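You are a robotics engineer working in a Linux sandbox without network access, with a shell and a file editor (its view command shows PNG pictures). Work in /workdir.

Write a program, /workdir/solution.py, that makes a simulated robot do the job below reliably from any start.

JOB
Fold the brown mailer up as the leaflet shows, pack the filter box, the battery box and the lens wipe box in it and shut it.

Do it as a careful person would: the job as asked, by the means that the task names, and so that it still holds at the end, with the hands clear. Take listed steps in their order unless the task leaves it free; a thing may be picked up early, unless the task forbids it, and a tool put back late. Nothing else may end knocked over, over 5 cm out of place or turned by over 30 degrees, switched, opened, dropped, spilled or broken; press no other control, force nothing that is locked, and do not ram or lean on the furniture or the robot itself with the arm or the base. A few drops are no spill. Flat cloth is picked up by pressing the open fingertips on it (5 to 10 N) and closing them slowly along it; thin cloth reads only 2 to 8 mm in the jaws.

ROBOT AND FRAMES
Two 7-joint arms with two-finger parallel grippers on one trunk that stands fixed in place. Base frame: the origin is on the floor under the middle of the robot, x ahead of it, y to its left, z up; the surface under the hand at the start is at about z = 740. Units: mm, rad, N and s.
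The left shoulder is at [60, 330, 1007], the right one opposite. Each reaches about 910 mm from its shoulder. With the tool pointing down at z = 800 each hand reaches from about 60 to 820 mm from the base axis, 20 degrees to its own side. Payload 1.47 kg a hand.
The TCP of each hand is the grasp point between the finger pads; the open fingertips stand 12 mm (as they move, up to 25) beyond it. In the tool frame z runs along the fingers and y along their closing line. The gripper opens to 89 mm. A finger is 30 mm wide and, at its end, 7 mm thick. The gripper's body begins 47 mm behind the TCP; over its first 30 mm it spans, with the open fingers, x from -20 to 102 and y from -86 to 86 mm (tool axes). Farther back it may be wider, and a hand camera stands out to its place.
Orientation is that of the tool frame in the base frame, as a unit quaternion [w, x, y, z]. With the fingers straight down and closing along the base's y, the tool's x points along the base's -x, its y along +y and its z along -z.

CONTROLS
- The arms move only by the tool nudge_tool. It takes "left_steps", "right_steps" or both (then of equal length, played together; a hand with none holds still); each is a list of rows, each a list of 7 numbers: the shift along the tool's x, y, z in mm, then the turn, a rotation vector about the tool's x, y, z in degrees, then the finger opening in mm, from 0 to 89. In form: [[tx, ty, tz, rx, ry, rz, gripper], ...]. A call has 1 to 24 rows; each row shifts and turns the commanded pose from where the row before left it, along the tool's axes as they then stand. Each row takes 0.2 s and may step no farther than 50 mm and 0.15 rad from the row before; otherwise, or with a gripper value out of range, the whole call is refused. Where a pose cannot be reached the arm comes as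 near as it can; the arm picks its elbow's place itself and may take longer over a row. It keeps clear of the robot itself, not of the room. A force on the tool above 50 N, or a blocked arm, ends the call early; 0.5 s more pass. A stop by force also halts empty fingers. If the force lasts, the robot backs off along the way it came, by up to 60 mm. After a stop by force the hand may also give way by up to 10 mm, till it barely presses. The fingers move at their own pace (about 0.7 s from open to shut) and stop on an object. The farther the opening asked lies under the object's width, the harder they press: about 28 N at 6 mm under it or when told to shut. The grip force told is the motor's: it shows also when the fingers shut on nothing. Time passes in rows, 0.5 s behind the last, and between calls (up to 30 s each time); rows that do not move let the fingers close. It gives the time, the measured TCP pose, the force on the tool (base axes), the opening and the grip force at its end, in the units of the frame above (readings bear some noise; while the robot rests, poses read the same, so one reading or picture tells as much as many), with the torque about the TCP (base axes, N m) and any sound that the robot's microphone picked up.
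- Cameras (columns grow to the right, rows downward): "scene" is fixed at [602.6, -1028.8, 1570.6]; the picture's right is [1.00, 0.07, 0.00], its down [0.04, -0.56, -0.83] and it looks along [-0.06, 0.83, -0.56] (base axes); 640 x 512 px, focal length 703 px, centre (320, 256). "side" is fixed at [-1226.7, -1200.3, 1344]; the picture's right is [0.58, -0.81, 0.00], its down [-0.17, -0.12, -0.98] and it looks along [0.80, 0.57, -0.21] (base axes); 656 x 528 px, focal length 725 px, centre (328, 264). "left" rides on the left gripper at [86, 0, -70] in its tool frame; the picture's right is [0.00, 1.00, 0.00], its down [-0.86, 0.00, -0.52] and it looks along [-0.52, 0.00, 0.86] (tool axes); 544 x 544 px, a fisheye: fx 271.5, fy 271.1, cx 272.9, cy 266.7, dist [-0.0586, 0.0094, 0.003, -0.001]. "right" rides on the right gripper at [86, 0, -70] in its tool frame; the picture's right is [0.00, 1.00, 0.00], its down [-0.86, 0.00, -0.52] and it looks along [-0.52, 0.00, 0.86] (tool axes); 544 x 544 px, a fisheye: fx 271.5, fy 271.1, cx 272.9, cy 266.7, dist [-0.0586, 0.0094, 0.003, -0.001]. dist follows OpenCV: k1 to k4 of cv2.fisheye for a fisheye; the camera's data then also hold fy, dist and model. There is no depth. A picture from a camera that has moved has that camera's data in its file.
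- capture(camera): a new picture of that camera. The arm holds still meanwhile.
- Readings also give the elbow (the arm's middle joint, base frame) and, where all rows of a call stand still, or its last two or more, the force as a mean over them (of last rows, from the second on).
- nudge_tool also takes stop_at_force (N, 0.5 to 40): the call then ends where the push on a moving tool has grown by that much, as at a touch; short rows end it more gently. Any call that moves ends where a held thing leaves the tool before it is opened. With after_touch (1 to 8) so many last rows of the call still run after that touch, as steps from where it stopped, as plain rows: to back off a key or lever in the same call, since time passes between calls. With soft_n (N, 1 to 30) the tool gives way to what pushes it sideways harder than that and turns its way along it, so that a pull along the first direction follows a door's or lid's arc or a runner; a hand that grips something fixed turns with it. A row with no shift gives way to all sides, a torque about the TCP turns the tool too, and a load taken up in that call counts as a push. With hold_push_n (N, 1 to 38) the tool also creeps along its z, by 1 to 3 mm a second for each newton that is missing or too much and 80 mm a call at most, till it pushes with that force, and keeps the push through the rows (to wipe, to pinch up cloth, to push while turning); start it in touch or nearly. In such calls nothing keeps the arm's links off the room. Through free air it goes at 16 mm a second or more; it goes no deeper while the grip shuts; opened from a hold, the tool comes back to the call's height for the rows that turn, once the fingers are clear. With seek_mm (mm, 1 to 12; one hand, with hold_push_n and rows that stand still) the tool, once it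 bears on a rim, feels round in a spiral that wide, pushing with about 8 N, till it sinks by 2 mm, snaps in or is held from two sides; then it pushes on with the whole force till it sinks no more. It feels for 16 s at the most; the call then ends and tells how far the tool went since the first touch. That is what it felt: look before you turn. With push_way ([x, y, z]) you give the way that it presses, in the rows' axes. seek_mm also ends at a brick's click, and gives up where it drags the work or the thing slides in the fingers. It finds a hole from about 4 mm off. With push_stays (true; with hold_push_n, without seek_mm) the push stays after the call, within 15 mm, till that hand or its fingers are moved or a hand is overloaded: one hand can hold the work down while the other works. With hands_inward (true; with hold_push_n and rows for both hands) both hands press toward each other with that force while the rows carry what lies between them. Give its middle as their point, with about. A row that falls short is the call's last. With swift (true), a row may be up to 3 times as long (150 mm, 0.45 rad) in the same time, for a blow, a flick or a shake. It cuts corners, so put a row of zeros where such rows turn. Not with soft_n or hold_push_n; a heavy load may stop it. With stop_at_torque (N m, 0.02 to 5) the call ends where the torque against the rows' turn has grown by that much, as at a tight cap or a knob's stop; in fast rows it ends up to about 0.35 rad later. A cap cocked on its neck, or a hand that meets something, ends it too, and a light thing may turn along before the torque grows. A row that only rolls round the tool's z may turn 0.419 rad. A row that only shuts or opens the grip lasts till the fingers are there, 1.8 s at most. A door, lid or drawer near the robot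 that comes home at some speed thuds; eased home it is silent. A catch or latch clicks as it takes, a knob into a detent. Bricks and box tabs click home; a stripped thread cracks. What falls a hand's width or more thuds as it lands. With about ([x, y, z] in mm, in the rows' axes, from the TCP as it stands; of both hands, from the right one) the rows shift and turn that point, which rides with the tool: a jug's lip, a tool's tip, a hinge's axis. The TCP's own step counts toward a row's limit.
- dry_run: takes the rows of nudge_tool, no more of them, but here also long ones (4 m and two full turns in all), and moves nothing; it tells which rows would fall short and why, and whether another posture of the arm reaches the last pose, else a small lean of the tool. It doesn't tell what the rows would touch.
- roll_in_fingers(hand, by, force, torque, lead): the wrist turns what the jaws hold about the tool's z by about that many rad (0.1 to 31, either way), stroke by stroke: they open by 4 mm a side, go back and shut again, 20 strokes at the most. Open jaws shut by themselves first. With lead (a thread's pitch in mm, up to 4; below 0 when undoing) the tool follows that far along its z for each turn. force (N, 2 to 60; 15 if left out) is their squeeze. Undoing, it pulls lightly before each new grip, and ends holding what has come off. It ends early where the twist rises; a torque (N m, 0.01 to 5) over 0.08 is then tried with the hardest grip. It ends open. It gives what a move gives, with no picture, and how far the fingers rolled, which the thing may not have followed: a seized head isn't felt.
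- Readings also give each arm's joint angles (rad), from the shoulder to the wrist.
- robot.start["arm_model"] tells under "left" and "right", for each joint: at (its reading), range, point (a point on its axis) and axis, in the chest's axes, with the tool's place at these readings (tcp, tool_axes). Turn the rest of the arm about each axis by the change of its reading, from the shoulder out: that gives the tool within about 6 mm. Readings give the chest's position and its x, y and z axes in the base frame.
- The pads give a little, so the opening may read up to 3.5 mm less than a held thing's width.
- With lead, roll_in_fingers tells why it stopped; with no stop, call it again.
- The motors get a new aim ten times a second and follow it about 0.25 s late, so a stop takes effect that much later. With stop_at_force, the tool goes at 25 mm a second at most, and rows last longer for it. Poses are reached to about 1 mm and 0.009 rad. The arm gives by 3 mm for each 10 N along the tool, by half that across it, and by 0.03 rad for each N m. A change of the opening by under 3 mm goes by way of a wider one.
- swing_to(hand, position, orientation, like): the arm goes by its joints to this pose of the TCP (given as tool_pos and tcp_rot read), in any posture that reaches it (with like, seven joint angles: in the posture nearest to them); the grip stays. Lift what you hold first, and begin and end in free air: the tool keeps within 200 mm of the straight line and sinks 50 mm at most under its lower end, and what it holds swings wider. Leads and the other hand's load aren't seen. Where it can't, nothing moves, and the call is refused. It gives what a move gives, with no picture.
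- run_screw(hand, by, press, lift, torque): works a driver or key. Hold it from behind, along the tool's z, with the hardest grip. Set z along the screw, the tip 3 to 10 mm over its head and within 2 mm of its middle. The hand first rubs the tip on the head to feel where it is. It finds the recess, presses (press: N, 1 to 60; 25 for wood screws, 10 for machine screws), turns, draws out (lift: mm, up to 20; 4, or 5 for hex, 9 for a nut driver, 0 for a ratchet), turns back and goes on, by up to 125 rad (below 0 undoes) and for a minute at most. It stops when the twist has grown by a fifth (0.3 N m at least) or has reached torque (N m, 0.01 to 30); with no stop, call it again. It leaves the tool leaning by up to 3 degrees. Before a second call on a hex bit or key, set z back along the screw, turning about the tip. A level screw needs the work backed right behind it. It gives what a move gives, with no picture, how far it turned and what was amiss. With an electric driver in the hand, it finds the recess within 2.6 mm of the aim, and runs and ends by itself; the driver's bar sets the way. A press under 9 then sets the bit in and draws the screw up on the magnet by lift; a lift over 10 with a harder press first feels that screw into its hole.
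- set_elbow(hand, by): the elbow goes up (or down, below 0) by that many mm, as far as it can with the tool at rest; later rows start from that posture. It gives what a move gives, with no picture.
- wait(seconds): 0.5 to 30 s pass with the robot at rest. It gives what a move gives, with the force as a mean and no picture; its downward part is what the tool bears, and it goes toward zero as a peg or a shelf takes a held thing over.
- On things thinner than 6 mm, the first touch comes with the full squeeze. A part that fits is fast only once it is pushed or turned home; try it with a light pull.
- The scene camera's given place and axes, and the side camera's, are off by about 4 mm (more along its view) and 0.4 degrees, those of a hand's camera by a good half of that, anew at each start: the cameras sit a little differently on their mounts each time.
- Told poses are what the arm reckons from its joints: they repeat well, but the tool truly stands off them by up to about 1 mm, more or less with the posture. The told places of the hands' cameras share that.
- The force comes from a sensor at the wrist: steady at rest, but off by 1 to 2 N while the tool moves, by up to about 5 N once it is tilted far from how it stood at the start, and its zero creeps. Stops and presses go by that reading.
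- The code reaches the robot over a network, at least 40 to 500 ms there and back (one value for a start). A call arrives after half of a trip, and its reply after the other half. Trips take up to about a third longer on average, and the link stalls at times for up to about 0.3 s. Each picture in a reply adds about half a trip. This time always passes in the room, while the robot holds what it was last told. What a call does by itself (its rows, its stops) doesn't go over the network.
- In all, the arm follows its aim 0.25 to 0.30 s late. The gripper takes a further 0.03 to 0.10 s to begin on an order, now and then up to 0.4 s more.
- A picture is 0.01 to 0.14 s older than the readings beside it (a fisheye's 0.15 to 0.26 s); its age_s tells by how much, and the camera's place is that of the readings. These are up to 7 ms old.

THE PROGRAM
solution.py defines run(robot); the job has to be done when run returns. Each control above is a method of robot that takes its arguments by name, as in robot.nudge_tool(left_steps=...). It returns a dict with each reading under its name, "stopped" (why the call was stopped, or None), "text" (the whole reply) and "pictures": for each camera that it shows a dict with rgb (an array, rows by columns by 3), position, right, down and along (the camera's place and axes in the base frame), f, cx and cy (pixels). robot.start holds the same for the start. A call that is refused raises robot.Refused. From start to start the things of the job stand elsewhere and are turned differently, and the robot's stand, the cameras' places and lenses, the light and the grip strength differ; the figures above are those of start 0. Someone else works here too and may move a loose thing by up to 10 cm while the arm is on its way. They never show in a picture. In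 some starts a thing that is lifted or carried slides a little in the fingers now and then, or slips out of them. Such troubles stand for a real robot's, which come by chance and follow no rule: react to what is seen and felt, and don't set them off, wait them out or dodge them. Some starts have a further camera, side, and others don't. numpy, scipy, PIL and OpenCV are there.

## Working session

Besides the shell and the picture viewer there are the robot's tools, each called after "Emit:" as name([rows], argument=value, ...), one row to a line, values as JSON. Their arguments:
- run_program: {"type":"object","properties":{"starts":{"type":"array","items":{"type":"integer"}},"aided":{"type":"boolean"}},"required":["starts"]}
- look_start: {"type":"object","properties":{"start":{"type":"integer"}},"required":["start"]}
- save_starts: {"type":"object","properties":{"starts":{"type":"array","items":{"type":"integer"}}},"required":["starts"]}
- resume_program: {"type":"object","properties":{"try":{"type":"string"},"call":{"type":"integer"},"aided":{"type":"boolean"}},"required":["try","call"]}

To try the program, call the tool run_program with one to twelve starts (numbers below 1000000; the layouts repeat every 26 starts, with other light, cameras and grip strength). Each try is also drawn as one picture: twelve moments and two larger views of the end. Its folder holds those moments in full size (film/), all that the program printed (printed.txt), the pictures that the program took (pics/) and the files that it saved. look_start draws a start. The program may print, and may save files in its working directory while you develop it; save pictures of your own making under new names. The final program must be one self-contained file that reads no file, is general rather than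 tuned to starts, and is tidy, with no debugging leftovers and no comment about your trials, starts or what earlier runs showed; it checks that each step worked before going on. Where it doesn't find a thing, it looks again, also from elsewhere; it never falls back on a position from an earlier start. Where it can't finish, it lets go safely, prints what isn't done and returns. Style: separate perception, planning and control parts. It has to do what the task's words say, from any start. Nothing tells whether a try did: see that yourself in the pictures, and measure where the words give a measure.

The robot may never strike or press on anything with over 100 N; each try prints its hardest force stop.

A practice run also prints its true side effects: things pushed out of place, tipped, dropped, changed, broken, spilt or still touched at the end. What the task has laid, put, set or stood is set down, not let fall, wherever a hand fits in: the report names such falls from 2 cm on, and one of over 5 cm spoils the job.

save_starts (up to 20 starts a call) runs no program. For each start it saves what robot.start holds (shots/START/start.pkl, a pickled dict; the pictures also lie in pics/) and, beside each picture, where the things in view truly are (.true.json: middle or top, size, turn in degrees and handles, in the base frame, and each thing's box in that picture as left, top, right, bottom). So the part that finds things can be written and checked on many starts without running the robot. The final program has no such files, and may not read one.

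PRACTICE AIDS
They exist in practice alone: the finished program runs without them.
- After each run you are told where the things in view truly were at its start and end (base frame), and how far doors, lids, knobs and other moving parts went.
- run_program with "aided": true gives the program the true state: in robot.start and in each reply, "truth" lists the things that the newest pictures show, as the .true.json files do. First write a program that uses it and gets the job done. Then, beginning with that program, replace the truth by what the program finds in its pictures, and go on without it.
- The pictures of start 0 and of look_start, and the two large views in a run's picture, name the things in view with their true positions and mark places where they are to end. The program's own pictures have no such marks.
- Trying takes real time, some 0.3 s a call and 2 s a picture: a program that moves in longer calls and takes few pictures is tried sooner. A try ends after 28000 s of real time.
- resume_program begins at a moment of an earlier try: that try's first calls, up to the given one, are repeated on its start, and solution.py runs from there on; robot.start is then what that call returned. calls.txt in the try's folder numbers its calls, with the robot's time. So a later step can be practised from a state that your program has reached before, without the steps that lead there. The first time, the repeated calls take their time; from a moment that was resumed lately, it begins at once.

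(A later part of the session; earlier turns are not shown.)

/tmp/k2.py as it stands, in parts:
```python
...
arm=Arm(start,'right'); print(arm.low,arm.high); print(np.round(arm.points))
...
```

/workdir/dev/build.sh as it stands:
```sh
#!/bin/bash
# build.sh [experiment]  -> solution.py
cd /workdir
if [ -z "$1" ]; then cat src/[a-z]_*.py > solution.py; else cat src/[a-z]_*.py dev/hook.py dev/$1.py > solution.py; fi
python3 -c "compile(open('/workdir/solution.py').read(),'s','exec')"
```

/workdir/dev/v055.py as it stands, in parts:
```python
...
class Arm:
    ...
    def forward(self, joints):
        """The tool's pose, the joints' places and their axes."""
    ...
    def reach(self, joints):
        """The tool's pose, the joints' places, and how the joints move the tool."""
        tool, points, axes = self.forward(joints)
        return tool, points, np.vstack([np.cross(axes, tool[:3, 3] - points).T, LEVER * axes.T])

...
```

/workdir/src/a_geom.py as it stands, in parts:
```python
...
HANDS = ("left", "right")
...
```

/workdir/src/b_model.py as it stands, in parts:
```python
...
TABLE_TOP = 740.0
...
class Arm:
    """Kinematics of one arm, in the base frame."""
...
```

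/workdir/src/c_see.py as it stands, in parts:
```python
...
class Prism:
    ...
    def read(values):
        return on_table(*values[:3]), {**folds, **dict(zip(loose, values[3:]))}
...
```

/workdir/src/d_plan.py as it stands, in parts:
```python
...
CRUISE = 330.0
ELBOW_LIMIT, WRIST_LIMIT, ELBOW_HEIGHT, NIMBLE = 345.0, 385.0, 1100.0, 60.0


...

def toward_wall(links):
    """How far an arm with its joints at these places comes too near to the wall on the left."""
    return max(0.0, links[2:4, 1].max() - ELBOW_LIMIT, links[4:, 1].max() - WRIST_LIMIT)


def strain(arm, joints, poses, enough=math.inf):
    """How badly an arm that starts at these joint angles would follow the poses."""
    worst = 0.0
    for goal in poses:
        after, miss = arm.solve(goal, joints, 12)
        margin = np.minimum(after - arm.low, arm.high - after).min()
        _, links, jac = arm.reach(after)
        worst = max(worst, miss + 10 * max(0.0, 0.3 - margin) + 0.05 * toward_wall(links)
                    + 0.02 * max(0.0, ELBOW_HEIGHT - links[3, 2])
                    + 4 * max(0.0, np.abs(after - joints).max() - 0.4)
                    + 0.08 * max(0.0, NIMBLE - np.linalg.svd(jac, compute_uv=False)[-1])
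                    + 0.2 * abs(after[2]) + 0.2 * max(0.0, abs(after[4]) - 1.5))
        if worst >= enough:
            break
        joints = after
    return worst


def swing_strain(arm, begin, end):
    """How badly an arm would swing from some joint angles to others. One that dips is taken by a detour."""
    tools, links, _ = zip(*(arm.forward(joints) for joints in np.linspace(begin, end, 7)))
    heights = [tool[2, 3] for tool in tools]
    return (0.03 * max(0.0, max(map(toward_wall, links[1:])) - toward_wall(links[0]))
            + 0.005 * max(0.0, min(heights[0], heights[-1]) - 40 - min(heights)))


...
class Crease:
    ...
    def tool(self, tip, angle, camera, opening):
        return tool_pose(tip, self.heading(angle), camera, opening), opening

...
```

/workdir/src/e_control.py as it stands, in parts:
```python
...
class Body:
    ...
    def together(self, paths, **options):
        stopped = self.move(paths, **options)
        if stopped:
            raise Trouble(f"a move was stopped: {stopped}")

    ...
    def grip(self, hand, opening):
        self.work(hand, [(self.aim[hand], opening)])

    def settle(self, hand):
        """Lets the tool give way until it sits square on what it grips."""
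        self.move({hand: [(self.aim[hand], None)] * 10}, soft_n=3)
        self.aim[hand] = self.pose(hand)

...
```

```bash
cd /workdir && sed -n 310,606p src/f_job.py
```

```text
    def pack(self, name):
        """Gets an item into the mailer and to its place there."""
        slot = SLOTS[name]
        if slot.pushed_to is None:
            gap = [x - math.copysign(self.items[other].size.width / 2, x) for other, (x, _) in self.inside.items()]
            slot = slot._replace(x=float(np.clip(np.mean(gap), -10, 10)))
        for _ in range(8):
            self.attempt(self.put_in, name, slot)
            self.look_inside()
            if name in self.inside:
                break
            self.find(name)
        else:
            raise Trouble(f"the {name} could not be packed")
        for _ in range(0 if slot.pushed_to is None else 3):
            x, y = self.inside[name]
            short = (slot.pushed_to - x) * math.copysign(1.0, slot.pushed_to)
            if short < 3.0:
                break
            self.attempt(self.push_on, name, x, y, short if short < 8 else 0.0)
            self.look_inside()

    # Folding

    def hold(self, hand, spot, force=24.0):
        """Presses the mailer on the table with the shut fingers."""
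        self.come(hand, [(spot, 0.0)])
        self.go(hand, [(shifted(spot, 100 * Z), 0.0), (shifted(spot, 6 * Z), 0.0)])
        free = self.body.force(hand)
        if not self.body.touch(hand, self.frame @ shifted(spot, -6 * Z)):
            raise Trouble("the mailer is not under the hand")
        self.note("touched", self.where(hand)[:3, 3] - spot[:3, 3])
        self.body.press(hand, force)
        self.note("held", self.where(hand)[:3, 3] - spot[:3, 3], self.body.force(hand) - free)

    def lift(self, hand, crease, camera, pin, then):
        """Raises a flat panel by its edge. The path that is to follow decides the posture."""
        def at(beyond, drop):
            tip = crease.at(crease.reach + beyond, 0) - drop * Z
            return crease.finger(tip, LIFT_LEAN, camera, LIFT_OPENING)
        self.come(hand, [at(8, 0)] + then)
        self.go(hand, [at(8, -90)])
        if self.folds.get(crease.name, 0.0) > 22:
            return
        self.go(hand, [at(8, -6)])
        free = self.felt(hand)
        self.body.touch(hand, self.frame @ at(8, 7)[0])
        drop = at(8, 0)[0][2, 3] - self.where(hand)[2, 3] + 0.7
        self.go(hand, [at(8, drop), at(-5, drop)], step=3)
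        for _ in range(3):
            push = (self.felt(hand) - free) @ crease.out
            self.note("lift", drop, self.felt(hand) - free, self.felt(OTHER[hand]))
            if abs(push - pin) < 1.5:
                break
            crease.point += crease.out * (push - pin) / 2.0
            self.go(hand, [at(-5, drop)], step=3)
        path = lifting_path(crease, camera, drop)
        self.go(hand, path[:6], step=4)
        self.note("lifting", self.felt(hand) - free)
        self.go(hand, path[6:], step=6)

    def check_card(self, hand, what):
        self.note("grasp", what, self.body.width(hand), self.felt(hand))
        if not 1.2 < self.body.width(hand) < 6.0:
            raise Trouble(f"the {hand} hand did not get hold of the {what}")

    def overbend(self, hand, there, back, seconds=5.0):
        """Holds a crease bent past its mark until it has taken the fold, and eases it back."""
        self.go(hand, there, step=10, turn=5)
        self.body.wait(seconds)
        self.note("peak", self.felt(hand))
        self.go(hand, back, step=10, turn=5)

    def raise_wall(self, wall):
        end = END[wall]
        crease = Crease(f"right {wall} ear", along=end * (FLOOR_Y + 26))
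        there, back = wall_path(wall)
        self.hold("left", wall_hold(wall))
        self.lift("right", crease, end * Y, 8.0, there)
        self.go("right", shovel_path(crease, end * Y, 60) + [ear_grasp(wall, 0, 60, LIFT_OPENING)], step=8)
        self.body.grip("right", 0)
        self.check_card("right", "ear")
        self.rise("left")
        self.park("left")
        self.overbend("right", there, back, 6.0)
        self.body.grip("right", 30)
        self.rise("right")

    def hold_floor(self, hand):
        self.hold(hand, floor_hold(hand))

    def hold_ears(self, hand):
        path = squaring_path(hand)
        self.come(hand, path)
        self.go(hand, path[:2])
        self.go(hand, path[2:-1], step=1.5)
        self.note("square", self.body.width(hand), self.felt(hand))
        if not self.body.touch(hand, self.frame @ path[-1][0], 4.0):
            raise Trouble("the ears are not under the hand")
        self.note("touched", self.where(hand)[:3, 3], self.felt(hand))
        self.body.press(hand, 12.0)
        self.note("held", self.where(hand)[:3, 3], self.felt(hand))

    def fold_ear(self, hand, wall):
        there, back = ear_path(hand, wall)
        self.come(hand, there)
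        self.go(hand, there[:2])
        self.go(hand, there[2:], step=8)
        self.note("ear", self.felt(hand))
        self.body.wait(4)
        self.go(hand, back, step=10)
        self.rise(hand)

    def raise_side(self, hand):
        crease = Crease(f"{hand} inner")
        there, back = side_path(hand)
        self.lift(hand, crease, Y, 9.0, there)
        self.go(hand, shovel_path(crease, Y, 75) + [inner_grasp(hand, 0, 67, LIFT_OPENING)], step=8)
        self.body.grip(hand, 0)
        self.check_card(hand, "side wall")
        self.overbend(hand, there, back, 3.0)
        self.body.grip(hand, 30)
        self.rise(hand)

    def roll_side(self, hand, ease):
        """Rolls a side wall over the ears; ease is how far the holding hand gives while the ears are caught."""
        body = self.body
        over, down = roll_path(hand, self.folds)
        self.come(hand, over + down)
        self.go(hand, over[:2])
        self.go(hand, over[2:], step=8, turn=4)
        self.note("over", self.felt(hand))
        free = body.force(hand)
        if ease:
            body.work(OTHER[hand], [(shifted(body.aim[OTHER[hand]], ease * Z), None)], step=2)
        self.note("eased", self.felt(OTHER[hand]))
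        locked = False
        with contextlib.suppress(Trouble):
            body.work(hand, self.placed(down), step=4, turn=4)
            locked = any(self.lock_roll(hand, free) for _ in range(3))
        if locked:
            body.grip(hand, 30)
        else:
            body.work(hand, self.placed(unroll_path(hand)), step=6, turn=4)
        self.rise(hand)

    def lock_roll(self, hand, free):
        """Presses a rolled wall's tabs into the floor with the palm. Tells whether they clicked."""
        body, clicks = self.body, self.body.clicks
        body.grip(hand, 0)
        self.note("pinch", body.width(hand), self.felt(hand))
        body.settle(hand)
        self.note("soft", body.width(hand), self.felt(hand), self.where(hand)[:3, 3])
        pinched, height = body.aim[hand], self.where(hand)[2, 3]
        body.grip(hand, 12)
        body.work(hand, [(shifted(pinched, (PALM_DOWN - height) * Z), None)], step=3)
        body.grip(hand, 7.8)
        body.load(hand, 39, free, TABLE_TOP + PALM_DOWN - 10)
        body.wait(3)
        self.note("pressed", body.clicks - clicks, self.felt(hand))
        body.work(hand, [(body.pose(hand), None)], step=3)
        if body.clicks == clicks:
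            body.grip(hand, 12)
            body.work(hand, [(pinched, None)], step=3)
        return body.clicks > clicks

    def fold_wings(self):
        body = self.body
        paths = {hand: wing_path(hand, self.folds["lid"], self.folds.get(f"{hand} wing", 0.0)) for hand in HANDS}
        for hand in HANDS:
            self.enter(hand, [self.frame @ m for m, _ in paths[hand][0] + paths[hand][1]], 44.0)
        body.together({hand: self.placed(paths[hand][0]) for hand in HANDS}, step=25)
        body.together({hand: [(body.aim[hand], 0.0)] for hand in HANDS})
        for hand in HANDS:
            self.check_card(hand, "wing")
        body.together({hand: self.placed(paths[hand][1]) for hand in HANDS}, step=6, turn=4)
        self.note("wings", *[self.felt(hand) for hand in HANDS])

    def let_go(self, hand):
        self.body.grip(hand, 24)
        self.rise(hand, 70)

    def fold_flaps(self, hand):
        """One hand keeps the lid lowered by its wing until the other has taken the tuck flap."""
        lid = self.folds["lid"]
        if lid < HANDOVER - 10:
            self.fold_wings()
            self.let_go(hand)
            lid = HANDOVER
        reach, lower, bend, back = tuck_path(hand, lid, self.folds.get("tuck", 0.0))
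        self.come(hand, reach + lower + bend)
        self.go(hand, reach, step=25)
        self.body.grip(hand, 0)
        self.check_card(hand, "tuck flap")
        if self.low(OTHER[hand]):
            self.let_go(OTHER[hand])
        self.hold(OTHER[hand], rim_hold(OTHER[hand]), 20.0)
        self.overbend(hand, lower, bend[:1])
        self.overbend(hand, bend[1:], back)
        self.let_go(hand)
        self.rise(OTHER[hand])

    def shut_lid(self, hand):
        path = closing_path(hand)
        self.hold(OTHER[hand], rim_hold(OTHER[hand]), 20.0)
        self.come(hand, path)
        self.go(hand, path[:1])
        for stop in path[1:]:
            self.body.work(hand, self.placed([stop]), step=4, turn=3)
            self.note("shut", self.body.width(hand), self.felt(hand))
        spot = tool_pose(vec(0, -42, RIM - 1), Z, SIDE[hand] * X)
        self.body.work(hand, self.placed([(shifted(spot, 6 * Z), 0.0)]), step=4, turn=3)
        self.body.touch(hand, self.frame @ spot, 9.0)
        self.body.wait(6)
        self.note("pressed", self.where(hand)[:3, 3] - spot[:3, 3], self.felt(hand))
        self.rise(hand)
        self.rise(OTHER[hand])

    def square_up(self):
        """Presses the back wall upright again, which shutting the lid may have pushed outward."""
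        paths = {hand: clamp_path(wall) for hand, wall in zip(HANDS, END)}
        for hand in HANDS:
            self.come(hand, paths[hand])
            self.go(hand, paths[hand][:2])
        self.body.move({hand: self.placed(paths[hand][2:3]) for hand in HANDS}, step=2, stop_at_force=9)
        self.note("clamped", *[self.felt(hand) for hand in HANDS])
        self.body.together({hand: self.placed(paths[hand][3:]) for hand in HANDS}, step=3)
        for hand in HANDS:
            self.rise(hand)

    def achieve(self, what, expected, least, step, *arguments):
        """Repeats a step until the creases named in least are seen to be bent that far."""
        for _ in range(3):
            self.attempt(step, *arguments)
            self.look(expected)
            if all(self.folds[name] > angle for name, angle in least.items()):
                return
        raise Trouble(f"the {what} could not be folded")

    def with_floor_held(self, step, hand, *arguments):
        self.hold_floor(OTHER[hand])
        step(hand, *arguments)
        self.rise(OTHER[hand])

    def walls(self):
        for wall in END:
            expected = {wall: 78, f"right {wall} ear": 12, **({"lid": 0} if wall == "back" else {})}
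            self.achieve(f"{wall} wall", expected, {wall: 62}, self.raise_wall, wall)

    def fold_ears(self, hand):
        for wall in END:
            self.fold_ear(hand, wall)

    def ears(self):
        for hand in HANDS:
            names = [f"{hand} {wall} ear" for wall in END]
            self.achieve(f"{hand} ears", dict.fromkeys(names, 82), dict.fromkeys(names, 60),
                         self.with_floor_held, self.fold_ears, hand)

    def sides(self):
        for hand in ("right", "left"):
            self.achieve(f"{hand} side wall", roll_folds(hand, 44, 2, 26), {f"{hand} outer": 30},
                         self.with_floor_held, self.raise_side, hand)

    def roll_first_side(self, hand):
        self.hold_ears(OTHER[hand])
        self.roll_side(hand, 7.0)
        self.rise(OTHER[hand])

    def rolls(self):
        for hand, step in (("right", (self.roll_first_side, "right")), ("left", (self.with_floor_held, self.roll_side, "left", 0.0))):
            expected = {"front": 88, "back": 88, f"{hand} front ear": 90, f"{hand} back ear": 90, **roll_folds(hand, 90, 90, 90)}
            self.achieve(f"{hand} side wall", expected, {f"{hand} outer": 80, f"{hand} inner": 70}, *step)

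    def packing(self):
        for name in SLOTS:
            self.pack(name)

    def closing(self):
        wings = {f"{hand} wing": 88 for hand in HANDS}
        self.achieve("lid's flaps", {"lid": 52, "tuck": 48, **wings}, {"lid": 36, "tuck": 30}, self.fold_flaps, "right")
        self.achieve("lid", {"lid": 90, "tuck": 90}, {"lid": 76, "tuck": 76}, self.shut_lid, "right")
        if self.folds["back"] < 87:
            self.attempt(self.square_up)
            self.look({"back": 90})


def run(robot):
    job = Job(robot)
    try:
        for step in (job.arrange, job.walls, job.ears, job.sides, job.rolls, job.packing, job.closing):
            step()
        print("The mailer is folded, packed and shut.")
    except Trouble as trouble:
        print(f"Not done: {trouble}.")
        with contextlib.suppress(Trouble):
            job.back_off()
```

```bash
cd /workdir && cat src/c_see.py; cat dev/hook.py dev/x0.py
```

```text
# ---------------------------------------------------------------------------
# Perception
# ---------------------------------------------------------------------------

MAILER = "mailer"
# Weights of red, green and blue that bring a thing out against the table.
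TINTS = {MAILER: (1.0, 0.0, -1.0), "lens wipe box": (1.0, -1.0, 0.0),
         "battery box": (-1.0, 0.0, 1.0), "filter box": (-1.0, 1.0, 0.0)}
CAMERA_PLAY = vec(2.5, 2.5, 4.0, 0.25, 0.25, 0.25)
GRAIN = 4.0
LEFT_LIMIT = 420.0


class Area(namedtuple("Area", "x0 x1 y0 y1")):
    """A level rectangle; its maps have a row for each x and a column for each y."""

    def points(self, z=TABLE_TOP, step=GRAIN):
        x, y = np.meshgrid(np.arange(self.x0, self.x1, step), np.arange(self.y0, self.y1, step), indexing="ij")
        return np.dstack([x, y, np.full(x.shape, z)])

    def look_up(self, image, points):
        cells = np.round((points[..., :2] - (self.x0, self.y0)) / GRAIN).astype(int)
        cells = np.clip(cells, 0, np.array(image.shape) - 1)
        return image[cells[..., 0], cells[..., 1]]

    def drawn(self, outlines):
        """A map that is 1 inside these polygons."""
        image = np.zeros(self.points().shape[:2], np.float32)
        for outline in outlines:
            cells = (np.asarray(outline)[:, 1::-1] - (self.y0, self.x0)) / GRAIN
            cv2.fillPoly(image, [np.round(16 * cells).astype(np.int32)], 1.0, shift=4)
        return image


TABLE = Area(120.0, 1080.0, -720.0, 720.0)


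class Lens:
    """Where a hand camera stands and how it draws."""

    def __init__(self, picture):
        self.place = np.array(picture["position"], float)
        self.axes = np.array([picture["right"], picture["down"], picture["along"]], float)
        self.focal = vec(picture["f"], picture.get("fy", picture["f"]))
        self.centre = vec(picture["cx"], picture["cy"])
        self.bend = [*picture["dist"][::-1], 1.0] if picture.get("model") == "fisheye" else None

    def project(self, points, error):
        """Pixels of points, for a camera that sits askew by error (a shift in mm, a turn in degrees)."""
        seen = (points - self.place) @ self.axes.T
        seen = seen + error[:3] + np.cross(np.radians(error[3:]), seen)
        off_axis = np.hypot(seen[..., 0], seen[..., 1]) + 1e-9
        angle = np.minimum(np.arctan2(off_axis, seen[..., 2]), 1.5)
        radius = np.tan(angle) if self.bend is None else angle * np.polyval(self.bend, angle ** 2)
        return self.centre + self.focal * seen[..., :2] * (radius / off_axis)[..., None]


def sample(image, pixels):
    pixels = np.asarray(pixels, np.float32)
    return cv2.remap(image, pixels[..., 0], pixels[..., 1], cv2.INTER_LINEAR)


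class View:
    """A picture from a hand with open fingers, its colours given as multiples of the table's."""

    def __init__(self, picture, error):
        self.lens, self.error = Lens(picture), error
        rgb = np.asarray(picture["rgb"], np.float32) + 2.0
        across, down = np.moveaxis((np.dstack(np.indices(rgb.shape[:2])[::-1]) - self.lens.centre) / self.lens.focal, 2, 0)
        fingers = (down > 0.14) & (np.abs(across) > 0.27) | (down > 0.5)
        self.clear = ((np.hypot(across, down) < 1.02) & ~fingers).astype(np.float32)
        spots = self.project(Area(200, 950, -560, 460).points(step=10))
        colours = sample(rgb, spots)[sample(self.clear, spots) > 0.99]
        self.rgb = rgb / np.median(colours[colours[:, 2] >= np.percentile(colours[:, 2], 65)], axis=0)

    def project(self, points):
        return self.lens.project(points, self.error)

    def past(self, parts):
        """The view without what these parts hide."""
        view = copy.copy(self)
        view.clear = self.clear * (1 - cv2.dilate(silhouette(self, parts), np.ones((3, 3), np.uint8)))
        return view

    def tint(self, thing):
        return cv2.GaussianBlur(self.rgb @ np.float32(TINTS[thing]), (0, 0), 0.7)

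    def mask(self, thing):
        """The pixels that have a thing's colour."""
        rgb = cv2.GaussianBlur(self.rgb, (0, 0), 0.9)
        red, green, blue = np.moveaxis(np.log(rgb), 2, 0)
        found = {MAILER: (red - blue > 0.25) & (green - blue > 0.4 * (red - blue)) & (red > green),
                 "lens wipe box": (red - green > 0.45) & (green - blue < 0.3 * (red - blue)),
                 "battery box": (blue - red > 0.4) & (blue > green),
                 "filter box": (green - red > 0.25) & (green > blue)}[thing]
        return (found & (rgb.max(axis=2) > 0.2)).astype(np.float32)


def top_view(views, layer, z=TABLE_TOP):
    """A layer of the views laid on a level plane, and where any of them sees that plane."""
    points, total, weight = TABLE.points(z), 0.0, 0.0
    for view in views:
        pixels = view.project(points)
        nearness = (300 / np.linalg.norm(points - view.lens.place, axis=2)) ** 6 * (sample(view.clear, pixels) > 0.99)
        total, weight = total + nearness * sample(layer(view), pixels), weight + nearness
    return (total / (weight + 1e-12)).astype(np.float32), weight > 0


class Prism:
    """A flat part: its faces, and points along its edges with the ways that those run."""

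    def __init__(self, outline, height, spacing):
        def line(a, b):
            return np.linspace(a, b, max(2, round(np.linalg.norm(b - a) / spacing) + 1))
        corners = [vec(*corner, 0) for corner in outline]
        low = [line(a, b) for a, b in zip(corners, corners[1:] + corners[:1])]
        high = [edge + height * Z for edge in low]
        posts = [line(corner, corner + height * Z) for corner in corners] if height > spacing else []
        self.faces = [np.vstack(low), np.vstack(high)] + [np.vstack([a, b[::-1]]) for a, b in zip(low, high)]
        self.points = np.vstack([(edge[1:] + edge[:-1]) / 2 for edge in low + high + posts])
        self.ways = np.vstack([[unit(edge[1] - edge[0])] * (len(edge) - 1) for edge in low + high + posts])


PANEL_PRISMS = {name: Prism(panel[3], CARD, 6.0) for name, panel in PANELS.items()}


def rectangle(width, length):
    return [(-width / 2, -length / 2), (width / 2, -length / 2), (width / 2, length / 2), (-width / 2, length / 2)]


def mailer_parts(frame, folds):
    return [(prism, frame @ panel_pose(name, folds)) for name, prism in PANEL_PRISMS.items()]


def silhouette(view, parts, zoom=1):
    image = np.zeros(zoom * np.array(view.clear.shape), np.float32)
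    for prism, place in parts:
        pixels = (view.project(carry(place, np.vstack(prism.faces))) + 0.5) * zoom - 0.5
        for face in np.split(np.round(16 * pixels).astype(np.int32), np.cumsum([len(f) for f in prism.faces[:-1]])):
            cv2.fillPoly(image, [face], 1.0, shift=4)
    return image


Edges = namedtuple("Edges", "part point normal found sought")


def find_edges(view, tint, parts, reach):
    """Looks across the parts' outline, this many pixels either way, for where their tint ends."""
    zoom = 3
    cover = silhouette(view, parts, zoom)
    part = np.concatenate([[i] * len(prism.points) for i, (prism, _) in enumerate(parts)])
    point = np.vstack([prism.points for prism, _ in parts])
    pixels = view.project(np.vstack([carry(place, prism.points) for prism, place in parts]))
    along = view.project(np.vstack([carry(place, prism.points + prism.ways) for prism, place in parts])) - pixels
    along /= np.linalg.norm(along, axis=1, keepdims=True) + 1e-9
    normal = along[:, ::-1] * (1, -1)

    def across(offsets):
        return pixels[:, None] + normal[:, None] * np.asarray(offsets)[:, None]

    def covered(offsets):
        return sample(cover, (across(offsets) + 0.5) * zoom - 0.5)
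    normal *= np.where(covered([1.5]) > covered([-1.5]), -1.0, 1.0)
    offsets = np.arange(-reach - 2.5, reach + 2.6, 0.5)
    outline = (covered([0.6, 2, 4]).max(axis=1) < 0.5) & (covered([-1.5, -3]).min(axis=1) > 0.5)
    outline &= sample(view.clear, across(offsets[[0, -1]])).min(axis=1) > 0.99
    profile = sum(sample(tint, across(offsets) + k * along[:, None]) for k in (-1.5, 0, 1.5)) / 3
    fall = profile[:, :-4] - profile[:, 4:]
    best = 3 + np.argmax(fall[:, 3:-3], axis=1)
    near = np.maximum(np.take_along_axis(fall, best[:, None] + np.arange(-3, 4), axis=1), 1e-6) ** 2
    offset = offsets[best + 2] + 0.5 * (near @ np.arange(-3, 4)) / near.sum(axis=1)
    inside, outside = np.take_along_axis(profile, best[:, None] + (-2, 6), axis=1).T
    good = outline & (inside - outside > 0.06) & (outside < 0.55 * inside)
    return Edges(part[good], point[good], normal[good], (pixels + normal * offset[:, None])[good], int(outline.sum()))


Fit = namedtuple("Fit", "values share count")


def fit_outline(views, thing, build, guess, spread, reaches=(18, 11, 6, 4, 4), calibrate=False):
    """Adjusts the values that build(values) makes a thing's parts of, until its outline meets the pictures.

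    The outline is sought within each of the reaches in turn. With calibrate, the errors of the views' cameras are adjusted as well. The share tells how much of the
    outline was then found in its place."""
    errors = list({id(view.error): view.error for view in views}.values()) if calibrate else []
    prior = np.concatenate([guess, [0.0], *[np.zeros(6)] * len(errors)])
    spreads = np.concatenate([spread, [0.5], *[CAMERA_PLAY] * len(errors)])
    state = np.concatenate([guess, [0.0], *errors])
    tints, count = [view.tint(thing) for view in views], len(guess)

    def misses(state, found):
        for k, error in enumerate(errors):
            error[:] = state[count + 1 + 6 * k:][:6]
        places = np.array([place for _, place in build(state[:count])])
        gaps = []
        for view, edges in zip(views, found):
            points = np.einsum("nij,nj->ni", places[edges.part, :3, :3], edges.point) + places[edges.part, :3, 3]
            gaps.append(np.sum((view.project(points) - edges.found) * edges.normal, axis=1) + state[count])
        return np.concatenate(gaps)
    for reach in reaches:
        parts = build(state[:count])
        scales = [view.lens.focal[0] / np.linalg.norm(parts[0][1][:3, 3] - view.lens.place) for view in views]
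        found = [find_edges(view, tint, parts, max(2, round(reach * scale))) for view, tint, scale in zip(views, tints, scales)]
        for _ in range(4):
            gaps = misses(state, found)
            slopes = np.column_stack([(misses(state + 0.01 * k, found) - gaps) / 0.01 for k in np.eye(len(state))])
            trust = 1 / (1 + (gaps / max(0.5, 0.25 * reach * max(scales))) ** 2)
            state = state - np.linalg.solve(slopes.T @ (trust[:, None] * slopes) + np.diag(spreads ** -2.0),
                                            slopes.T @ (trust * gaps) + (state - prior) / spreads ** 2)
    met = int(np.sum(np.abs(misses(state, found)) < 1.5))
    return Fit(state[:count], met / max(1, sum(edges.sought for edges in found)), met)


def on_table(x, y, yaw):
    return flat_pose(x, y, yaw, TABLE_TOP)


def fit_mailer(views, frame, folds, loose=(), **options):
    """The mailer's frame and folds near the given ones, and the fit. Only the loose creases are measured."""
    def read(values):
        return on_table(*values[:3]), {**folds, **dict(zip(loose, values[3:]))}
    guess = [*frame[:2, 3], yaw_of(frame), *(folds.get(name, 0.0) for name in loose)]
    fit = fit_outline(views, MAILER, lambda values: mailer_parts(*read(values)), guess,
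                      [30, 30, 15] + [8] * len(loose), **options)
    return (*read(fit.values), fit)


def mismatch(views, masks, parts):
    return sum(float(np.sum(view.clear * np.abs(silhouette(view, parts) - mask))) for view, mask in zip(views, masks))


def shift_search(views, masks, frame, folds):
    """The frame near this one in which the mailer best covers what is brown."""
    points = np.vstack([carry(place, prism.points[::7]) for prism, place in mailer_parts(np.eye(4), folds)])
    frames = [frame @ flat_pose(x, y, turn, 0) for x in range(-135, 136, 15) for y in range(-135, 136, 15)
              for turn in range(-32, 33, 8)]
    placed = np.array([carry(m, points) for m in frames])
    scores = sum(sample(view.clear * (2 * mask - 1), view.project(placed)).sum(axis=1) for view, mask in zip(views, masks))
    return min((frames[i] for i in np.argsort(-scores)[:30]), key=lambda m: mismatch(views, masks, mailer_parts(m, folds)))


def measure_mailer(views, frame, before, expected):
    """The mailer's frame and folds after a step that was to bring some creases to the expected angles. Or None."""
    masks = [view.mask(MAILER) for view in views]
    for moved in (False, True):
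        folds = {**before, **expected}
        guess = shift_search(views, masks, frame, folds) if moved else frame
        guess, folds, fit = fit_mailer(views, guess, folds, list(folds))
        for name in expected:
            unbent = before.get(name, 0.0)
            options = [{**folds, name: angle} for angle in (folds[name], (folds[name] + unbent) / 2, unbent)]
            costs = [mismatch(views, masks, mailer_parts(guess, option)) for option in options]
            if min(costs) < costs[0] - 120:
                guess, folds, fit = fit_mailer(views, guess, options[int(np.argmin(costs))], list(folds))
        if fit.share > 0.8 and fit.count > 100:
            return guess, folds
    return None


def find_blank(views):
    """The frame of the flat blank, or None. Fitting its outline also tells how the cameras sit."""
    brown, seen = top_view(views, lambda view: view.mask(MAILER))
    patch, best = Area(-328, 329, -328, 329), (-math.inf,)
    for turn in range(0, 360, 4):
        inside = patch.drawn([carry(on_table(0, 0, turn), prism.faces[0]) for prism in PANEL_PRISMS.values()])
        pattern = 2 * inside - cv2.dilate(inside, np.ones((7, 7), np.uint8))
        score = cv2.filter2D((2 * brown - 1) * seen, -1, pattern, borderType=cv2.BORDER_CONSTANT)
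        row, column = np.unravel_index(np.argmax(score), score.shape)
        best = max(best, (float(score[row, column]), TABLE.x0 + GRAIN * row, TABLE.y0 + GRAIN * column, turn))
    frame, _, fit = fit_mailer(views, on_table(*best[1:]), {}, calibrate=True)
    return frame if fit.share > 0.6 and fit.count > 150 else None


Lying = namedtuple("Lying", "frame size share")


def find_item(views, name, floor=TABLE_TOP, wholly=True):
    """How an item lies on a level at that height, or None. It may lie on any of its faces."""
    flat, best = ITEMS[name], None
    colour, _ = top_view(views, lambda view: view.mask(name), floor + 0.7 * flat.height)
    amount = cv2.boxFilter(colour, -1, (19, 19), normalize=False) * GRAIN ** 2
    points = TABLE.points()[..., :2]
    spots = points[(colour > 0.4) & (np.linalg.norm(points - points[amount >= 0.95 * amount.max()].mean(axis=0), axis=2) < 62)]
    if amount.max() < 300 or len(spots) < 10:
        return None
    middle, _, turn = cv2.minAreaRect(np.float32(spots))
    for size in (flat, Item(flat.height, flat.length, flat.width), Item(flat.height, flat.width, flat.length)):
        prism = Prism(rectangle(size.width, size.length), size.height, 3.0)

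        def build(values):
            return [(prism, flat_pose(*values, floor))]
        for more in (0, 90, 45, 135):
            fit = fit_outline(views, name, build, [*middle, turn + more], [30, 30, 30], (14, 9, 5, 3, 2))
            share = fit.share - 0.15 * (size != flat)
            if best is None or share > best.share:
                shapes = [silhouette(view, build(fit.values)) > 0 for view in views]
                if not wholly or any(shape.any() and view.clear[shape].mean() > 0.97 for view, shape in zip(views, shapes)):
                    best = Lying(flat_pose(*fit.values, floor), size, share)
            if more and best and best.share > 0.7:
                return best
    return best if best and best.share > 0.5 else None


Room = namedtuple("Room", "edge within leaflet")


def distances(mask):
    """How far each cell of a map is from the nearest one that is set."""
    return GRAIN * cv2.distanceTransform((mask < 0.5).astype(np.uint8), cv2.DIST_L2, 5)


def straight_edges(colour, usable):
    """The rows of a map along which its colour changes from one row to the next."""
    change = np.linalg.norm(np.roll(colour, 1, axis=0) - np.roll(colour, -1, axis=0), axis=2)
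    line = vec(*(np.median(row[use]) if use.sum() > 35 else 0.0 for row, use in zip(change, usable)))
    return np.flatnonzero((line > 0.1) & (line >= np.roll(line, 1)) & (line >= np.roll(line, -1)))


def find_room(views, blank):
    """The table's front edge, and maps of how far a place is within the table and from the leaflet. Or None."""
    (red, seen), (green, _), (blue, _) = (top_view(views, lambda view: np.log(view.rgb[..., k])) for k in range(3))
    colour = cv2.GaussianBlur(np.dstack([green, 3 * (red - blue), 3 * (red - green)]), (0, 0), 1.0)
    x, y, _ = np.moveaxis(TABLE.points(), 2, 0)
    from_blank = distances(TABLE.drawn([carry(blank, prism.faces[0]) for prism in PANEL_PRISMS.values()]))
    usable = (from_blank > 16) & (distances(~seen) > 12)
    fronts = x[straight_edges(colour, usable & (y > -450) & (y < 300) & (x < 560)), 0]
    if not len(fronts):
        return None
    edge = float(fronts.max())
    ends = y[0, straight_edges(colour.transpose(1, 0, 2), (usable & (x > edge + 20) & (y < -440)).T)]
    brown = top_view(views, lambda view: view.mask(MAILER))[0] * ((from_blank > 12) & (x > edge + 300) & (y > -150))
    drawings = cv2.morphologyEx((brown > 0.5).astype(np.uint8), cv2.MORPH_OPEN, np.ones((3, 3), np.uint8)) > 0
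    leaflet = np.zeros(seen.shape, np.float32)
    if drawings.any():
        spots = np.column_stack([x[drawings], y[drawings]])
        leaflet = TABLE.drawn([cv2.convexHull(np.float32(np.vstack([spots, spots + (400, 0), spots + (0, 400)])))[:, 0]])
    table = seen & (x > edge) & (y > ends.max(initial=TABLE.y0)) & (y < LEFT_LIMIT)
    return Room(edge, distances(~table), np.minimum(distances(leaflet), 1000.0) - 30.0)



import pickle as _pickle, sys as _sys
np.set_printoptions(suppress=True, precision=1, linewidth=200)
AB={'left':'L','right':'R','front':'f','back':'b','inner':'in','outer':'out','wall':'','lid':'lid','tuck':'tuck','flap':'','ear':'e','wing':'w','top':'top'}
_LOG=open('log.txt','w',buffering=1); _PICS=[]; _seen={}; _JOB=[]; _calls=[0]
def _p(*a): print(*a,file=_LOG)
def angles(truth):
    o={}
    for t in truth or []:
        if 'now' in t: o[''.join(AB[x] for x in t['name'].replace('lid wing','wing').split()[2:])]='%.0f'%(t['now']+0.001)
        if t['name']=='brown mailer': o['~']='%d,%d,%d_y%.0f'%(*t['centre'],t['yaw'])+('_t%.0f'%t['tilt'] if t['tilt'] else '')
        if t['name'] in ITEMS: o[t['name'][:3]]='%d,%d,%d_y%.0f'%(*t['centre'],t['yaw'])+('_t%.0f'%t['tilt'] if t['tilt'] else '')
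    return o
def _note(self,tag,*v):
    job=_JOB[0]; out=[]; r=job.body.reading
    for k,a in sorted(angles(job.body.robot.truth).items()):
        if _seen.get(k,'0')!=a and a!='-0': out.append(k+'='+a)
        _seen[k]=a
    _p('%5.1f #%d'%(r['time'],_calls[0]),tag,*[np.round(x,1) if not isinstance(x,str) else x for x in v],'|',*out)
    if tag in('look','survey'): _p('      seen',place_of(job.frame),*['%s=%.0f'%(''.join(AB[x] for x in k.split()),a) for k,a in job.folds.items()])
Job.note=Body.note=_note
def shot(job,*cams):
    for c in cams or ('scene',): job.body.robot.capture(camera=c); job.note('pic',c)
def true_folds(truth):
    return {t['name'][13:].replace(' wall top',' top').replace(' wall','').replace('lid wing','wing').replace(' flap',''):t['now'] for t in truth if 'now' in t}
_STD=('stops so far','time','chest','truth','left_tool_pos','right_tool_pos','left_tcp_rot','right_tcp_rot','left_force','right_force','left_mean','right_mean','left_torque','right_torque','left_width','right_width','left_finger','right_finger','left_joint','right_joint','left_elbow','right_elbow','left_still','right_still','left joints allow','right joints allow','head pan')
class _Spy:
    def __init__(s,r): s._r=r; s.start=r.start; s.Refused=r.Refused; s.truth=r.start.get('truth')
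    def __getattr__(s,n):
        f=getattr(s._r,n)
        def g(*a,**k):
            _calls[0]+=1
            r=f(*a,**k); s.truth=r.get('truth')
            if n!='capture':
                if r['left_elbow'][1]>362: _p('   ## elbow',_calls[0],n,r['left_elbow'][1],r['left_tool_pos'])
                for l in r['text'].split('\n'):
                    if l.strip() and not l.startswith(_STD) and 'stop_at_force' not in k: _p('   >>',l[:150])
            else:
                job=_JOB[0]
                with open('pics.pkl','ab') as o: _pickle.dump(dict(call=_calls[0],hand=k['camera'],pic=r['pictures'][k['camera']],truth=r.get('truth'),frame=job.frame,folds=dict(job.folds),err={h:e.copy() for h,e in job.errors.items()}),o)
            return r
        return g
_init=Job.__init__
def _inited(self,robot): _JOB[:]=[self]; _init(self,_Spy(robot))
Job.__init__=_inited
_tinit=Trouble.__init__
def _trouble(self,*a): _p('   !! TROUBLE',*a); _tinit(self,*a)
Trouble.__init__=_trouble
```

```bash
cd /workdir && cp -r src /tmp/src_065 && python3 - <<'EOF'
import re
p='src/d_plan.py'; s=open(p).read()
s=s.replace('''ELBOW_LIMIT, WRIST_LIMIT, ELBOW_HEIGHT, NIMBLE = 345.0, 385.0, 1100.0, 60.0
''','''ELBOW_LIMIT, WRIST_LIMIT = 345.0, 385.0
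ELBOW_HEIGHT, WRIST_HEIGHT = TABLE_TOP + 360, TABLE_TOP + 70
NIMBLE = 60.0
''')
s=s.replace('''def toward_wall(links):
    """How far an arm with its joints at these places comes too near to the wall on the left."""
    return max(0.0, links[2:4, 1].max() - ELBOW_LIMIT, links[4:, 1].max() - WRIST_LIMIT)
''','''def toward_wall(tool, links):
    """How far an arm with its tool and its joints at these places comes too near to the wall on the left."""
    return max(0.0, links[2:4, 1].max() - ELBOW_LIMIT, links[4:, 1].max() - max(WRIST_LIMIT, tool[1, 3] + 10))
''')
s=s.replace('''        _, links, jac = arm.reach(after)
        worst = max(worst, miss + 10 * max(0.0, 0.3 - margin) + 0.05 * toward_wall(links)
                    + 0.02 * max(0.0, ELBOW_HEIGHT - links[3, 2])
''','''        tool, links, jac = arm.reach(after)
        worst = max(worst, miss + 10 * max(0.0, 0.3 - margin) + 0.05 * toward_wall(tool, links)
                    + 0.02 * max(0.0, ELBOW_HEIGHT - links[3, 2]) + 0.1 * max(0.0, WRIST_HEIGHT - links[4:, 2].min())
''')
s=s.replace('''    heights = [tool[2, 3] for tool in tools]
    return (0.03 * max(0.0, max(map(toward_wall, links[1:])) - toward_wall(links[0]))
''','''    heights, nearness = [tool[2, 3] for tool in tools], list(map(toward_wall, tools, links))
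    return (0.03 * (max(nearness) - nearness[0])
''')
open(p,'w').write(s)
p='src/e_control.py'; s=open(p).read()
s=s.replace('''    def settle(self, hand):''','''    def pinch(self, *hands):
        """Shuts the fingers on card by stages, for a snap would jerk the whole mailer."""
        self.together({hand: [(self.aim[hand], opening) for opening in (30, 20, 12, 6, 0)] for hand in hands})

    def settle(self, hand):''')
open(p,'w').write(s)
p='src/f_job.py'; s=open(p).read()
s=s.replace('''        self.body.grip("right", 0)
        self.check_card''','''        self.body.pinch("right")
        self.check_card''')
s=s.replace('''        self.body.grip(hand, 0)
        self.check_card''','''        self.body.pinch(hand)
        self.check_card''')
s=s.replace('''        body.together({hand: [(body.aim[hand], 0.0)] for hand in HANDS})
''','''        body.pinch(*HANDS)
''')
open(p,'w').write(s)
EOF
grep -n "pinch" src/*.py; cat /tmp/k2.py; ls runs | tail -20
```

```text
src/e_control.py:110:    def pinch(self, *hands):
src/f_job.py:390:        self.body.pinch("right")
src/f_job.py:428:        self.body.pinch(hand)
src/f_job.py:460:        self.note("pinch", body.width(hand), self.felt(hand))
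src/f_job.py:463:        pinched, height = body.aim[hand], self.where(hand)[2, 3]
src/f_job.py:465:        body.work(hand, [(shifted(pinched, (PALM_DOWN - height) * Z), None)], step=3)
src/f_job.py:473:            body.work(hand, [(pinched, None)], step=3)
src/f_job.py:482:        body.pinch(*HANDS)
src/f_job.py:502:        self.body.pinch(hand)
import pickle,glob,sys,time
src=''.join(open(f).read() for f in sorted(glob.glob('/workdir/src/[a-z]_*.py')))
exec(src)
np.set_printoptions(suppress=True,precision=2,linewidth=200)
start=pickle.load(open('/workdir/shots/22/start.pkl','rb'))
arm=Arm(start,'right'); print(arm.low,arm.high); print(np.round(arm.points))
for place in ((512,-22,-91),(499,-19,-91),(470,-90,-90),(555,-40,-90)):
  for wall in END:
    fr=on_table(*place); end=END[wall]
    now=best_posture(arm,np.array(start['right_joint angles']),[lookout('right',340,place[1],320,True)])[0]
    cr=Crease(f"right {wall} ear", along=end*(FLOOR_Y+26))
    tools=[fr@m for m,_ in [cr.finger(cr.at(cr.reach+8,0),LIFT_LEAN,end*Y,LIFT_OPENING)]+wall_path(wall)[0]]
    poses=steps_along([overhead(arm,tools[0])]+tools); tried=[]; out=[]
    away=poses[0][:3,3]-arm.points[0]
    seeds=[[math.atan2(away[1], away[0]) - twist, lean, twist, 1.9, *wrist, roll]
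             for lean, twist in ((0.5, 0.0), (0.5, -0.5), (0.5, 0.5), (0.5, -1.0), (0.5, 1.0), (-0.5, 0.7), (-0.5, -0.7))
             for wrist in ((0.0, 1.3), (1.5, -0.8), (-1.5, -0.8)) for roll in (-2.0, 0.0, 2.0)]
    for seed in [now]+seeds:
        j,miss=arm.solve(poses[0],seed,25)
        if miss<1 and all(np.abs(j-k).max()>0.15 for k in tried):
            tried.append(j); k=j; low=1e9
            for g in poses:
                k,_=arm.solve(g,k,12); l=arm.forward(k)[1]; low=min(low,l[4:,2].min()-740)
            out.append((strain(arm,j,poses)+swing_strain(arm,now,j),j,k,low,l[3:]))
    print(place,wall)
    for c,j,k,low,l in sorted(out,key=lambda o:o[0])[:3]: print('  %.1f'%c,j,k,'low %.0f'%low,np.round(l).tolist())
059_start9
060_start46
061_start46
062_start46
063_start46
064_start11
065_start21
065_start22
065_start24
065_start25
065_start29
065_start37
065_start52
065_start54
065_start57
065_start59
065_start60
065_start72
066_start60
067_start60
```

```bash
cd /workdir && python3 /tmp/k2.py | cut -c1-170; grep -n "leant" -B8 -A4 runs/065_start22/log.txt | cut -c1-220 | head -40
```

```text
[-3.05 -2.02 -3.05 -0.05 -3.05 -1.66 -3.05] [3.05 2.06 3.05 3.16 3.05 3.11 3.05]
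[[  60. -330. 1007.]
 [  60. -330. 1007.]
 [  28. -491. 1250.]
 [  70. -468. 1271.]
 [ 352. -265. 1320.]
 [ 352. -265. 1320.]
 [ 410. -215. 1223.]]
(512, -22, -91) front
  4.2 [ 1.71 -0.6  -0.96  2.   -0.48  1.52 -2.25] [ 2.03 -1.38 -2.03  1.96 -0.11  1.05 -1.06] low 79 [[231.0, -572.0, 1039.0], [497.0, -408.0, 878.0], [497.0, -408.0, 878
  4.3 [-0.67 -0.48  0.87  2.01  0.36  1.46 -3.02] [-0.82  1.    0.8   1.95  0.45  1.12 -1.46] low 79 [[269.0, -499.0, 1135.0], [509.0, -394.0, 902.0], [509.0, -394.0, 902
  4.6 [ 1.89 -0.76 -1.01  1.98 -0.63  1.62 -2.12] [ 2.05 -1.34 -2.05  1.96 -0.05  1.04 -1.1 ] low 79 [[235.0, -567.0, 1051.0], [497.0, -407.0, 881.0], [497.0, -407.0, 881
(512, -22, -91) back
  2.5 [-0.1   0.33  0.51  1.36 -0.16  1.49  0.41] [-1.36  1.57  1.08  2.4  -0.43  0.06 -2.43] low 79 [[167.0, -607.0, 984.0], [376.0, -360.0, 848.0], [376.0, -360.0, 848.
  3.4 [-0.31  0.39  0.8   1.35 -0.28  1.51  0.49] [-1.42  1.69  1.06  2.34 -0.9   0.15 -2.07] low 79 [[150.0, -607.0, 946.0], [378.0, -370.0, 822.0], [378.0, -370.0, 822.
  4.9 [ 0.14  0.31  0.19  1.36 -0.06  1.48  0.35] [-1.3   1.44  1.18  2.4   0.36  0.06 -3.05] low 79 [[185.0, -600.0, 1026.0], [393.0, -351.0, 890.0], [393.0, -351.0, 890
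(499, -19, -91) front
  3.4 [ 1.91 -0.81 -0.98  2.01 -0.65  1.64 -2.07] [ 2.01 -1.36 -2.04  2.02 -0.09  1.02 -1.07] low 79 [[226.0, -574.0, 1046.0], [484.0, -405.0, 879.0], [484.0, -405.0, 879
  5.2 [-1.32  0.73  2.18  2.02 -0.58  1.59 -2.13] [-1.13  1.35  1.1   2.02 -0.09  1.02 -1.08] low 79 [[226.0, -574.0, 1047.0], [484.0, -404.0, 879.0], [484.0, -404.0, 879
  5.5 [-0.48  0.55  1.46  1.52  2.6  -1.56  0.98] [-0.68  1.65  1.15  1.25  2.97 -1.26  2.12] low 79 [[316.0, -475.0, 962.0], [622.0, -370.0, 826.0], [622.0, -370.0, 826.
(499, -19, -91) back
  2.5 [-0.12  0.29  0.52  1.42 -0.14  1.47  0.42] [-1.38  1.55  1.07  2.44 -0.44  0.04 -2.44] low 79 [[162.0, -609.0, 986.0], [363.0, -357.0, 848.0], [363.0, -357.0, 848.
  2.6 [ 0.04  0.27  0.33  1.42 -0.09  1.46  0.38] [-1.35  1.49  1.13  2.46  0.03  0.02 -2.81] low 79 [[171.0, -606.0, 1009.0], [370.0, -350.0, 874.0], [370.0, -350.0, 874
  3.3 [-0.32  0.34  0.79  1.42 -0.24  1.48  0.48] [-1.42  1.66  1.04  2.39 -0.89  0.11 -2.09] low 79 [[147.0, -610.0, 954.0], [364.0, -367.0, 824.0], [364.0, -367.0, 824.
(470, -90, -90) front
  2.3 [-1.53  0.91  2.32  2.15 -0.62  1.69 -2.2 ] [-1.28  1.29  1.07  2.04 -0.09  1.17 -1.16] low 79 [[187.0, -593.0, 1065.0], [463.0, -473.0, 885.0], [463.0, -473.0, 885
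  2.4 [ 1.72 -1.01 -0.84  2.14 -0.69  1.76 -2.11] [ 1.78 -1.45 -1.98  2.03 -0.29  1.2  -1.  ] low 79 [[168.0, -607.0, 1020.0], [461.0, -478.0, 875.0], [461.0, -478.0, 875
  6.3 [-1.01  0.4   1.7   1.73  2.74 -1.47  0.74] [-0.81  1.56  1.01  1.33  3.05 -1.33  1.98] low 77 [[294.0, -512.0, 982.0], [596.0, -444.0, 817.0], [596.0, -444.0, 817.
(470, -90, -90) back
  2.3 [-0.4   0.12  0.64  1.63 -0.07  1.42  0.25] [-1.63  1.52  1.08  2.48 -0.38  0.27 -2.56] low 79 [[88.0, -626.0, 998.0], [341.0, -427.0, 857.0], [341.0, -427.0, 857.0
  3.2 [-0.2   0.1   0.42  1.63 -0.04  1.42  0.22] [-1.56  1.37  1.12  2.49  0.13  0.25 -2.94] low 79 [[111.0, -621.0, 1043.0], [351.0, -422.0, 883.0], [351.0, -422.0, 883
  3.6 [-0.76  0.18  1.06  1.63 -0.16  1.43  0.31] [-1.74  1.74  1.06  2.42 -0.9   0.42 -2.19] low 79 [[57.0, -618.0, 931.0], [340.0, -437.0, 830.0], [340.0, -437.0, 830.0
(555, -40, -90) front
  1.0 [ 1.65 -0.41 -1.08  1.9  -0.36  1.45 -2.49] [ 2.29 -1.19 -2.25  1.72  0.23  1.21 -1.29] low 79 [[277.0, -518.0, 1087.0], [552.0, -418.0, 893.0], [552.0, -418.0, 893
  3.9 [-1.21  0.69  2.    1.87 -0.62  1.59 -2.27] [-0.98  1.36  1.06  1.73 -0.01  1.19 -1.12] low 79 [[261.0, -547.0, 1044.0], [548.0, -424.0, 882.0], [548.0, -424.0, 882
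  4.1 [-0.82 -0.33  1.    1.91  0.28  1.42 -3.03] [-0.79  1.12  0.81  1.72  0.34  1.23 -1.36] low 79 [[284.0, -502.0, 1102.0], [555.0, -416.0, 897.0], [555.0, -416.0, 897
(555, -40, -90) back
  2.4 [ 0.09  0.49  0.24  1.1  -0.11  1.56  0.31] [-1.25  1.47  1.16  2.23  0.08  0.18 -2.8 ] low 79 [[198.0, -594.0, 1015.0], [432.0, -373.0, 874.0], [432.0, -373.0, 874
  2.7 [-0.04  0.51  0.46  1.1  -0.22  1.58  0.36] [-1.31  1.6   1.14  2.22 -0.39  0.2  -2.44] low 79 [[183.0, -600.0, 977.0], [425.0, -380.0, 849.0], [425.0, -380.0, 849.
  3.3 [-0.14  0.54  0.63  1.09 -0.31  1.59  0.41] [-1.34  1.7   1.15  2.19 -0.67  0.25 -2.24] low 79 [[171.0, -600.0, 949.0], [425.0, -385.0, 834.0], [425.0, -385.0, 834.
23-160.1 #61 arrange [504. -20. -90.] 1 |
24-168.5 #62 enter left 0.1 |
25-175.5 #65 touched [-0.5  0.5  0. ] |
26-178.9 #67 held [-0.6  0.1 -0.4] [-0.6  0.9 24.2] |
27-178.9 #67 enter right 4.3 |
28-192.0 #72 lift 0.9 [ 7.5 -1.2  4.8] [-0.9 -0.4 24.4] |
29-196.7 #73 lifting [ 4.2 -1.   9.2] | Rfe=70
30-204.9 #76 grasp ear 3.3 [-1.8  0.8  1.1] | Rfe=60
31:   >> the right wrist leant on something, up to 14 N
32:   >> the right wrist leant on something, up to 17 N
33-230.8 #82 peak [-0.4 -0.   2.1] | Lfe=-2 Rfe=-1 b=1 f=136 ~=513,-22,743_y-92_t1
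34:   >> the right wrist leant on something, up to 16 N
35-250.2 #90 look | Lfe=-1 Lout=0 Rbe=1 Rfe=13 Rout=1 Rtop=0 f=80 ~=513,-23,742_y-93
36-      seen [512.4 -23.1 -92.8] f=80 Rfe=13
37-256.6 #91 enter left 1.6 | b=0
38-264.7 #94 touched [ 0.4  0.  -0.1] | Rw=1 ~=513,-23,741_y-93
```

```bash
cd /workdir && ls runs/065_start22; sed -n 60,92p runs/065_start22/calls.txt | cut -c1-260
```

```text
calls.txt
film
film.png
log.txt
pics
pics.pkl
printed.txt
solution.py
60 160.3 s capture
61 160.7 s capture
62 168.5 s swing_to
63 171.2 s swing_to
64 173.7 s nudge_tool
65 175.5 s nudge_tool
66 177.3 s nudge_tool
67 178.9 s nudge_tool
68 184.6 s swing_to
69 186.7 s nudge_tool
70 188.1 s nudge_tool
71 190.0 s nudge_tool
72 192.0 s nudge_tool
73 196.7 s nudge_tool
74 198.9 s nudge_tool
75 203.5 s nudge_tool
76 204.9 s nudge_tool
77 206.7 s nudge_tool
78 209.9 s nudge_tool
79 215.5 s swing_to
80 219.9 s nudge_tool
81 224.1 s nudge_tool
82 230.8 s wait
83 234.1 s nudge_tool
84 235.3 s nudge_tool
85 238.2 s nudge_tool
86 243.2 s swing_to
87 248.6 s swing_to
88 250.2 s nudge_tool
89 250.4 s capture
90 250.8 s capture
91 256.6 s swing_to
92 259.2 s swing_to
```

```bash
cd /workdir && cat > dev/x5.py <<'EOF'
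def run(robot):
    r=robot.start
    print('joints',r['right_joint angles'],'tool',r['right_tool_pos'],'elbow',r['right_elbow'])
    arm=Arm(r,'right')
    print(np.round(arm.forward(np.array(r['right_joint angles']))[1]))
EOF
dev/build.sh x5
```

```text
(no output)
```

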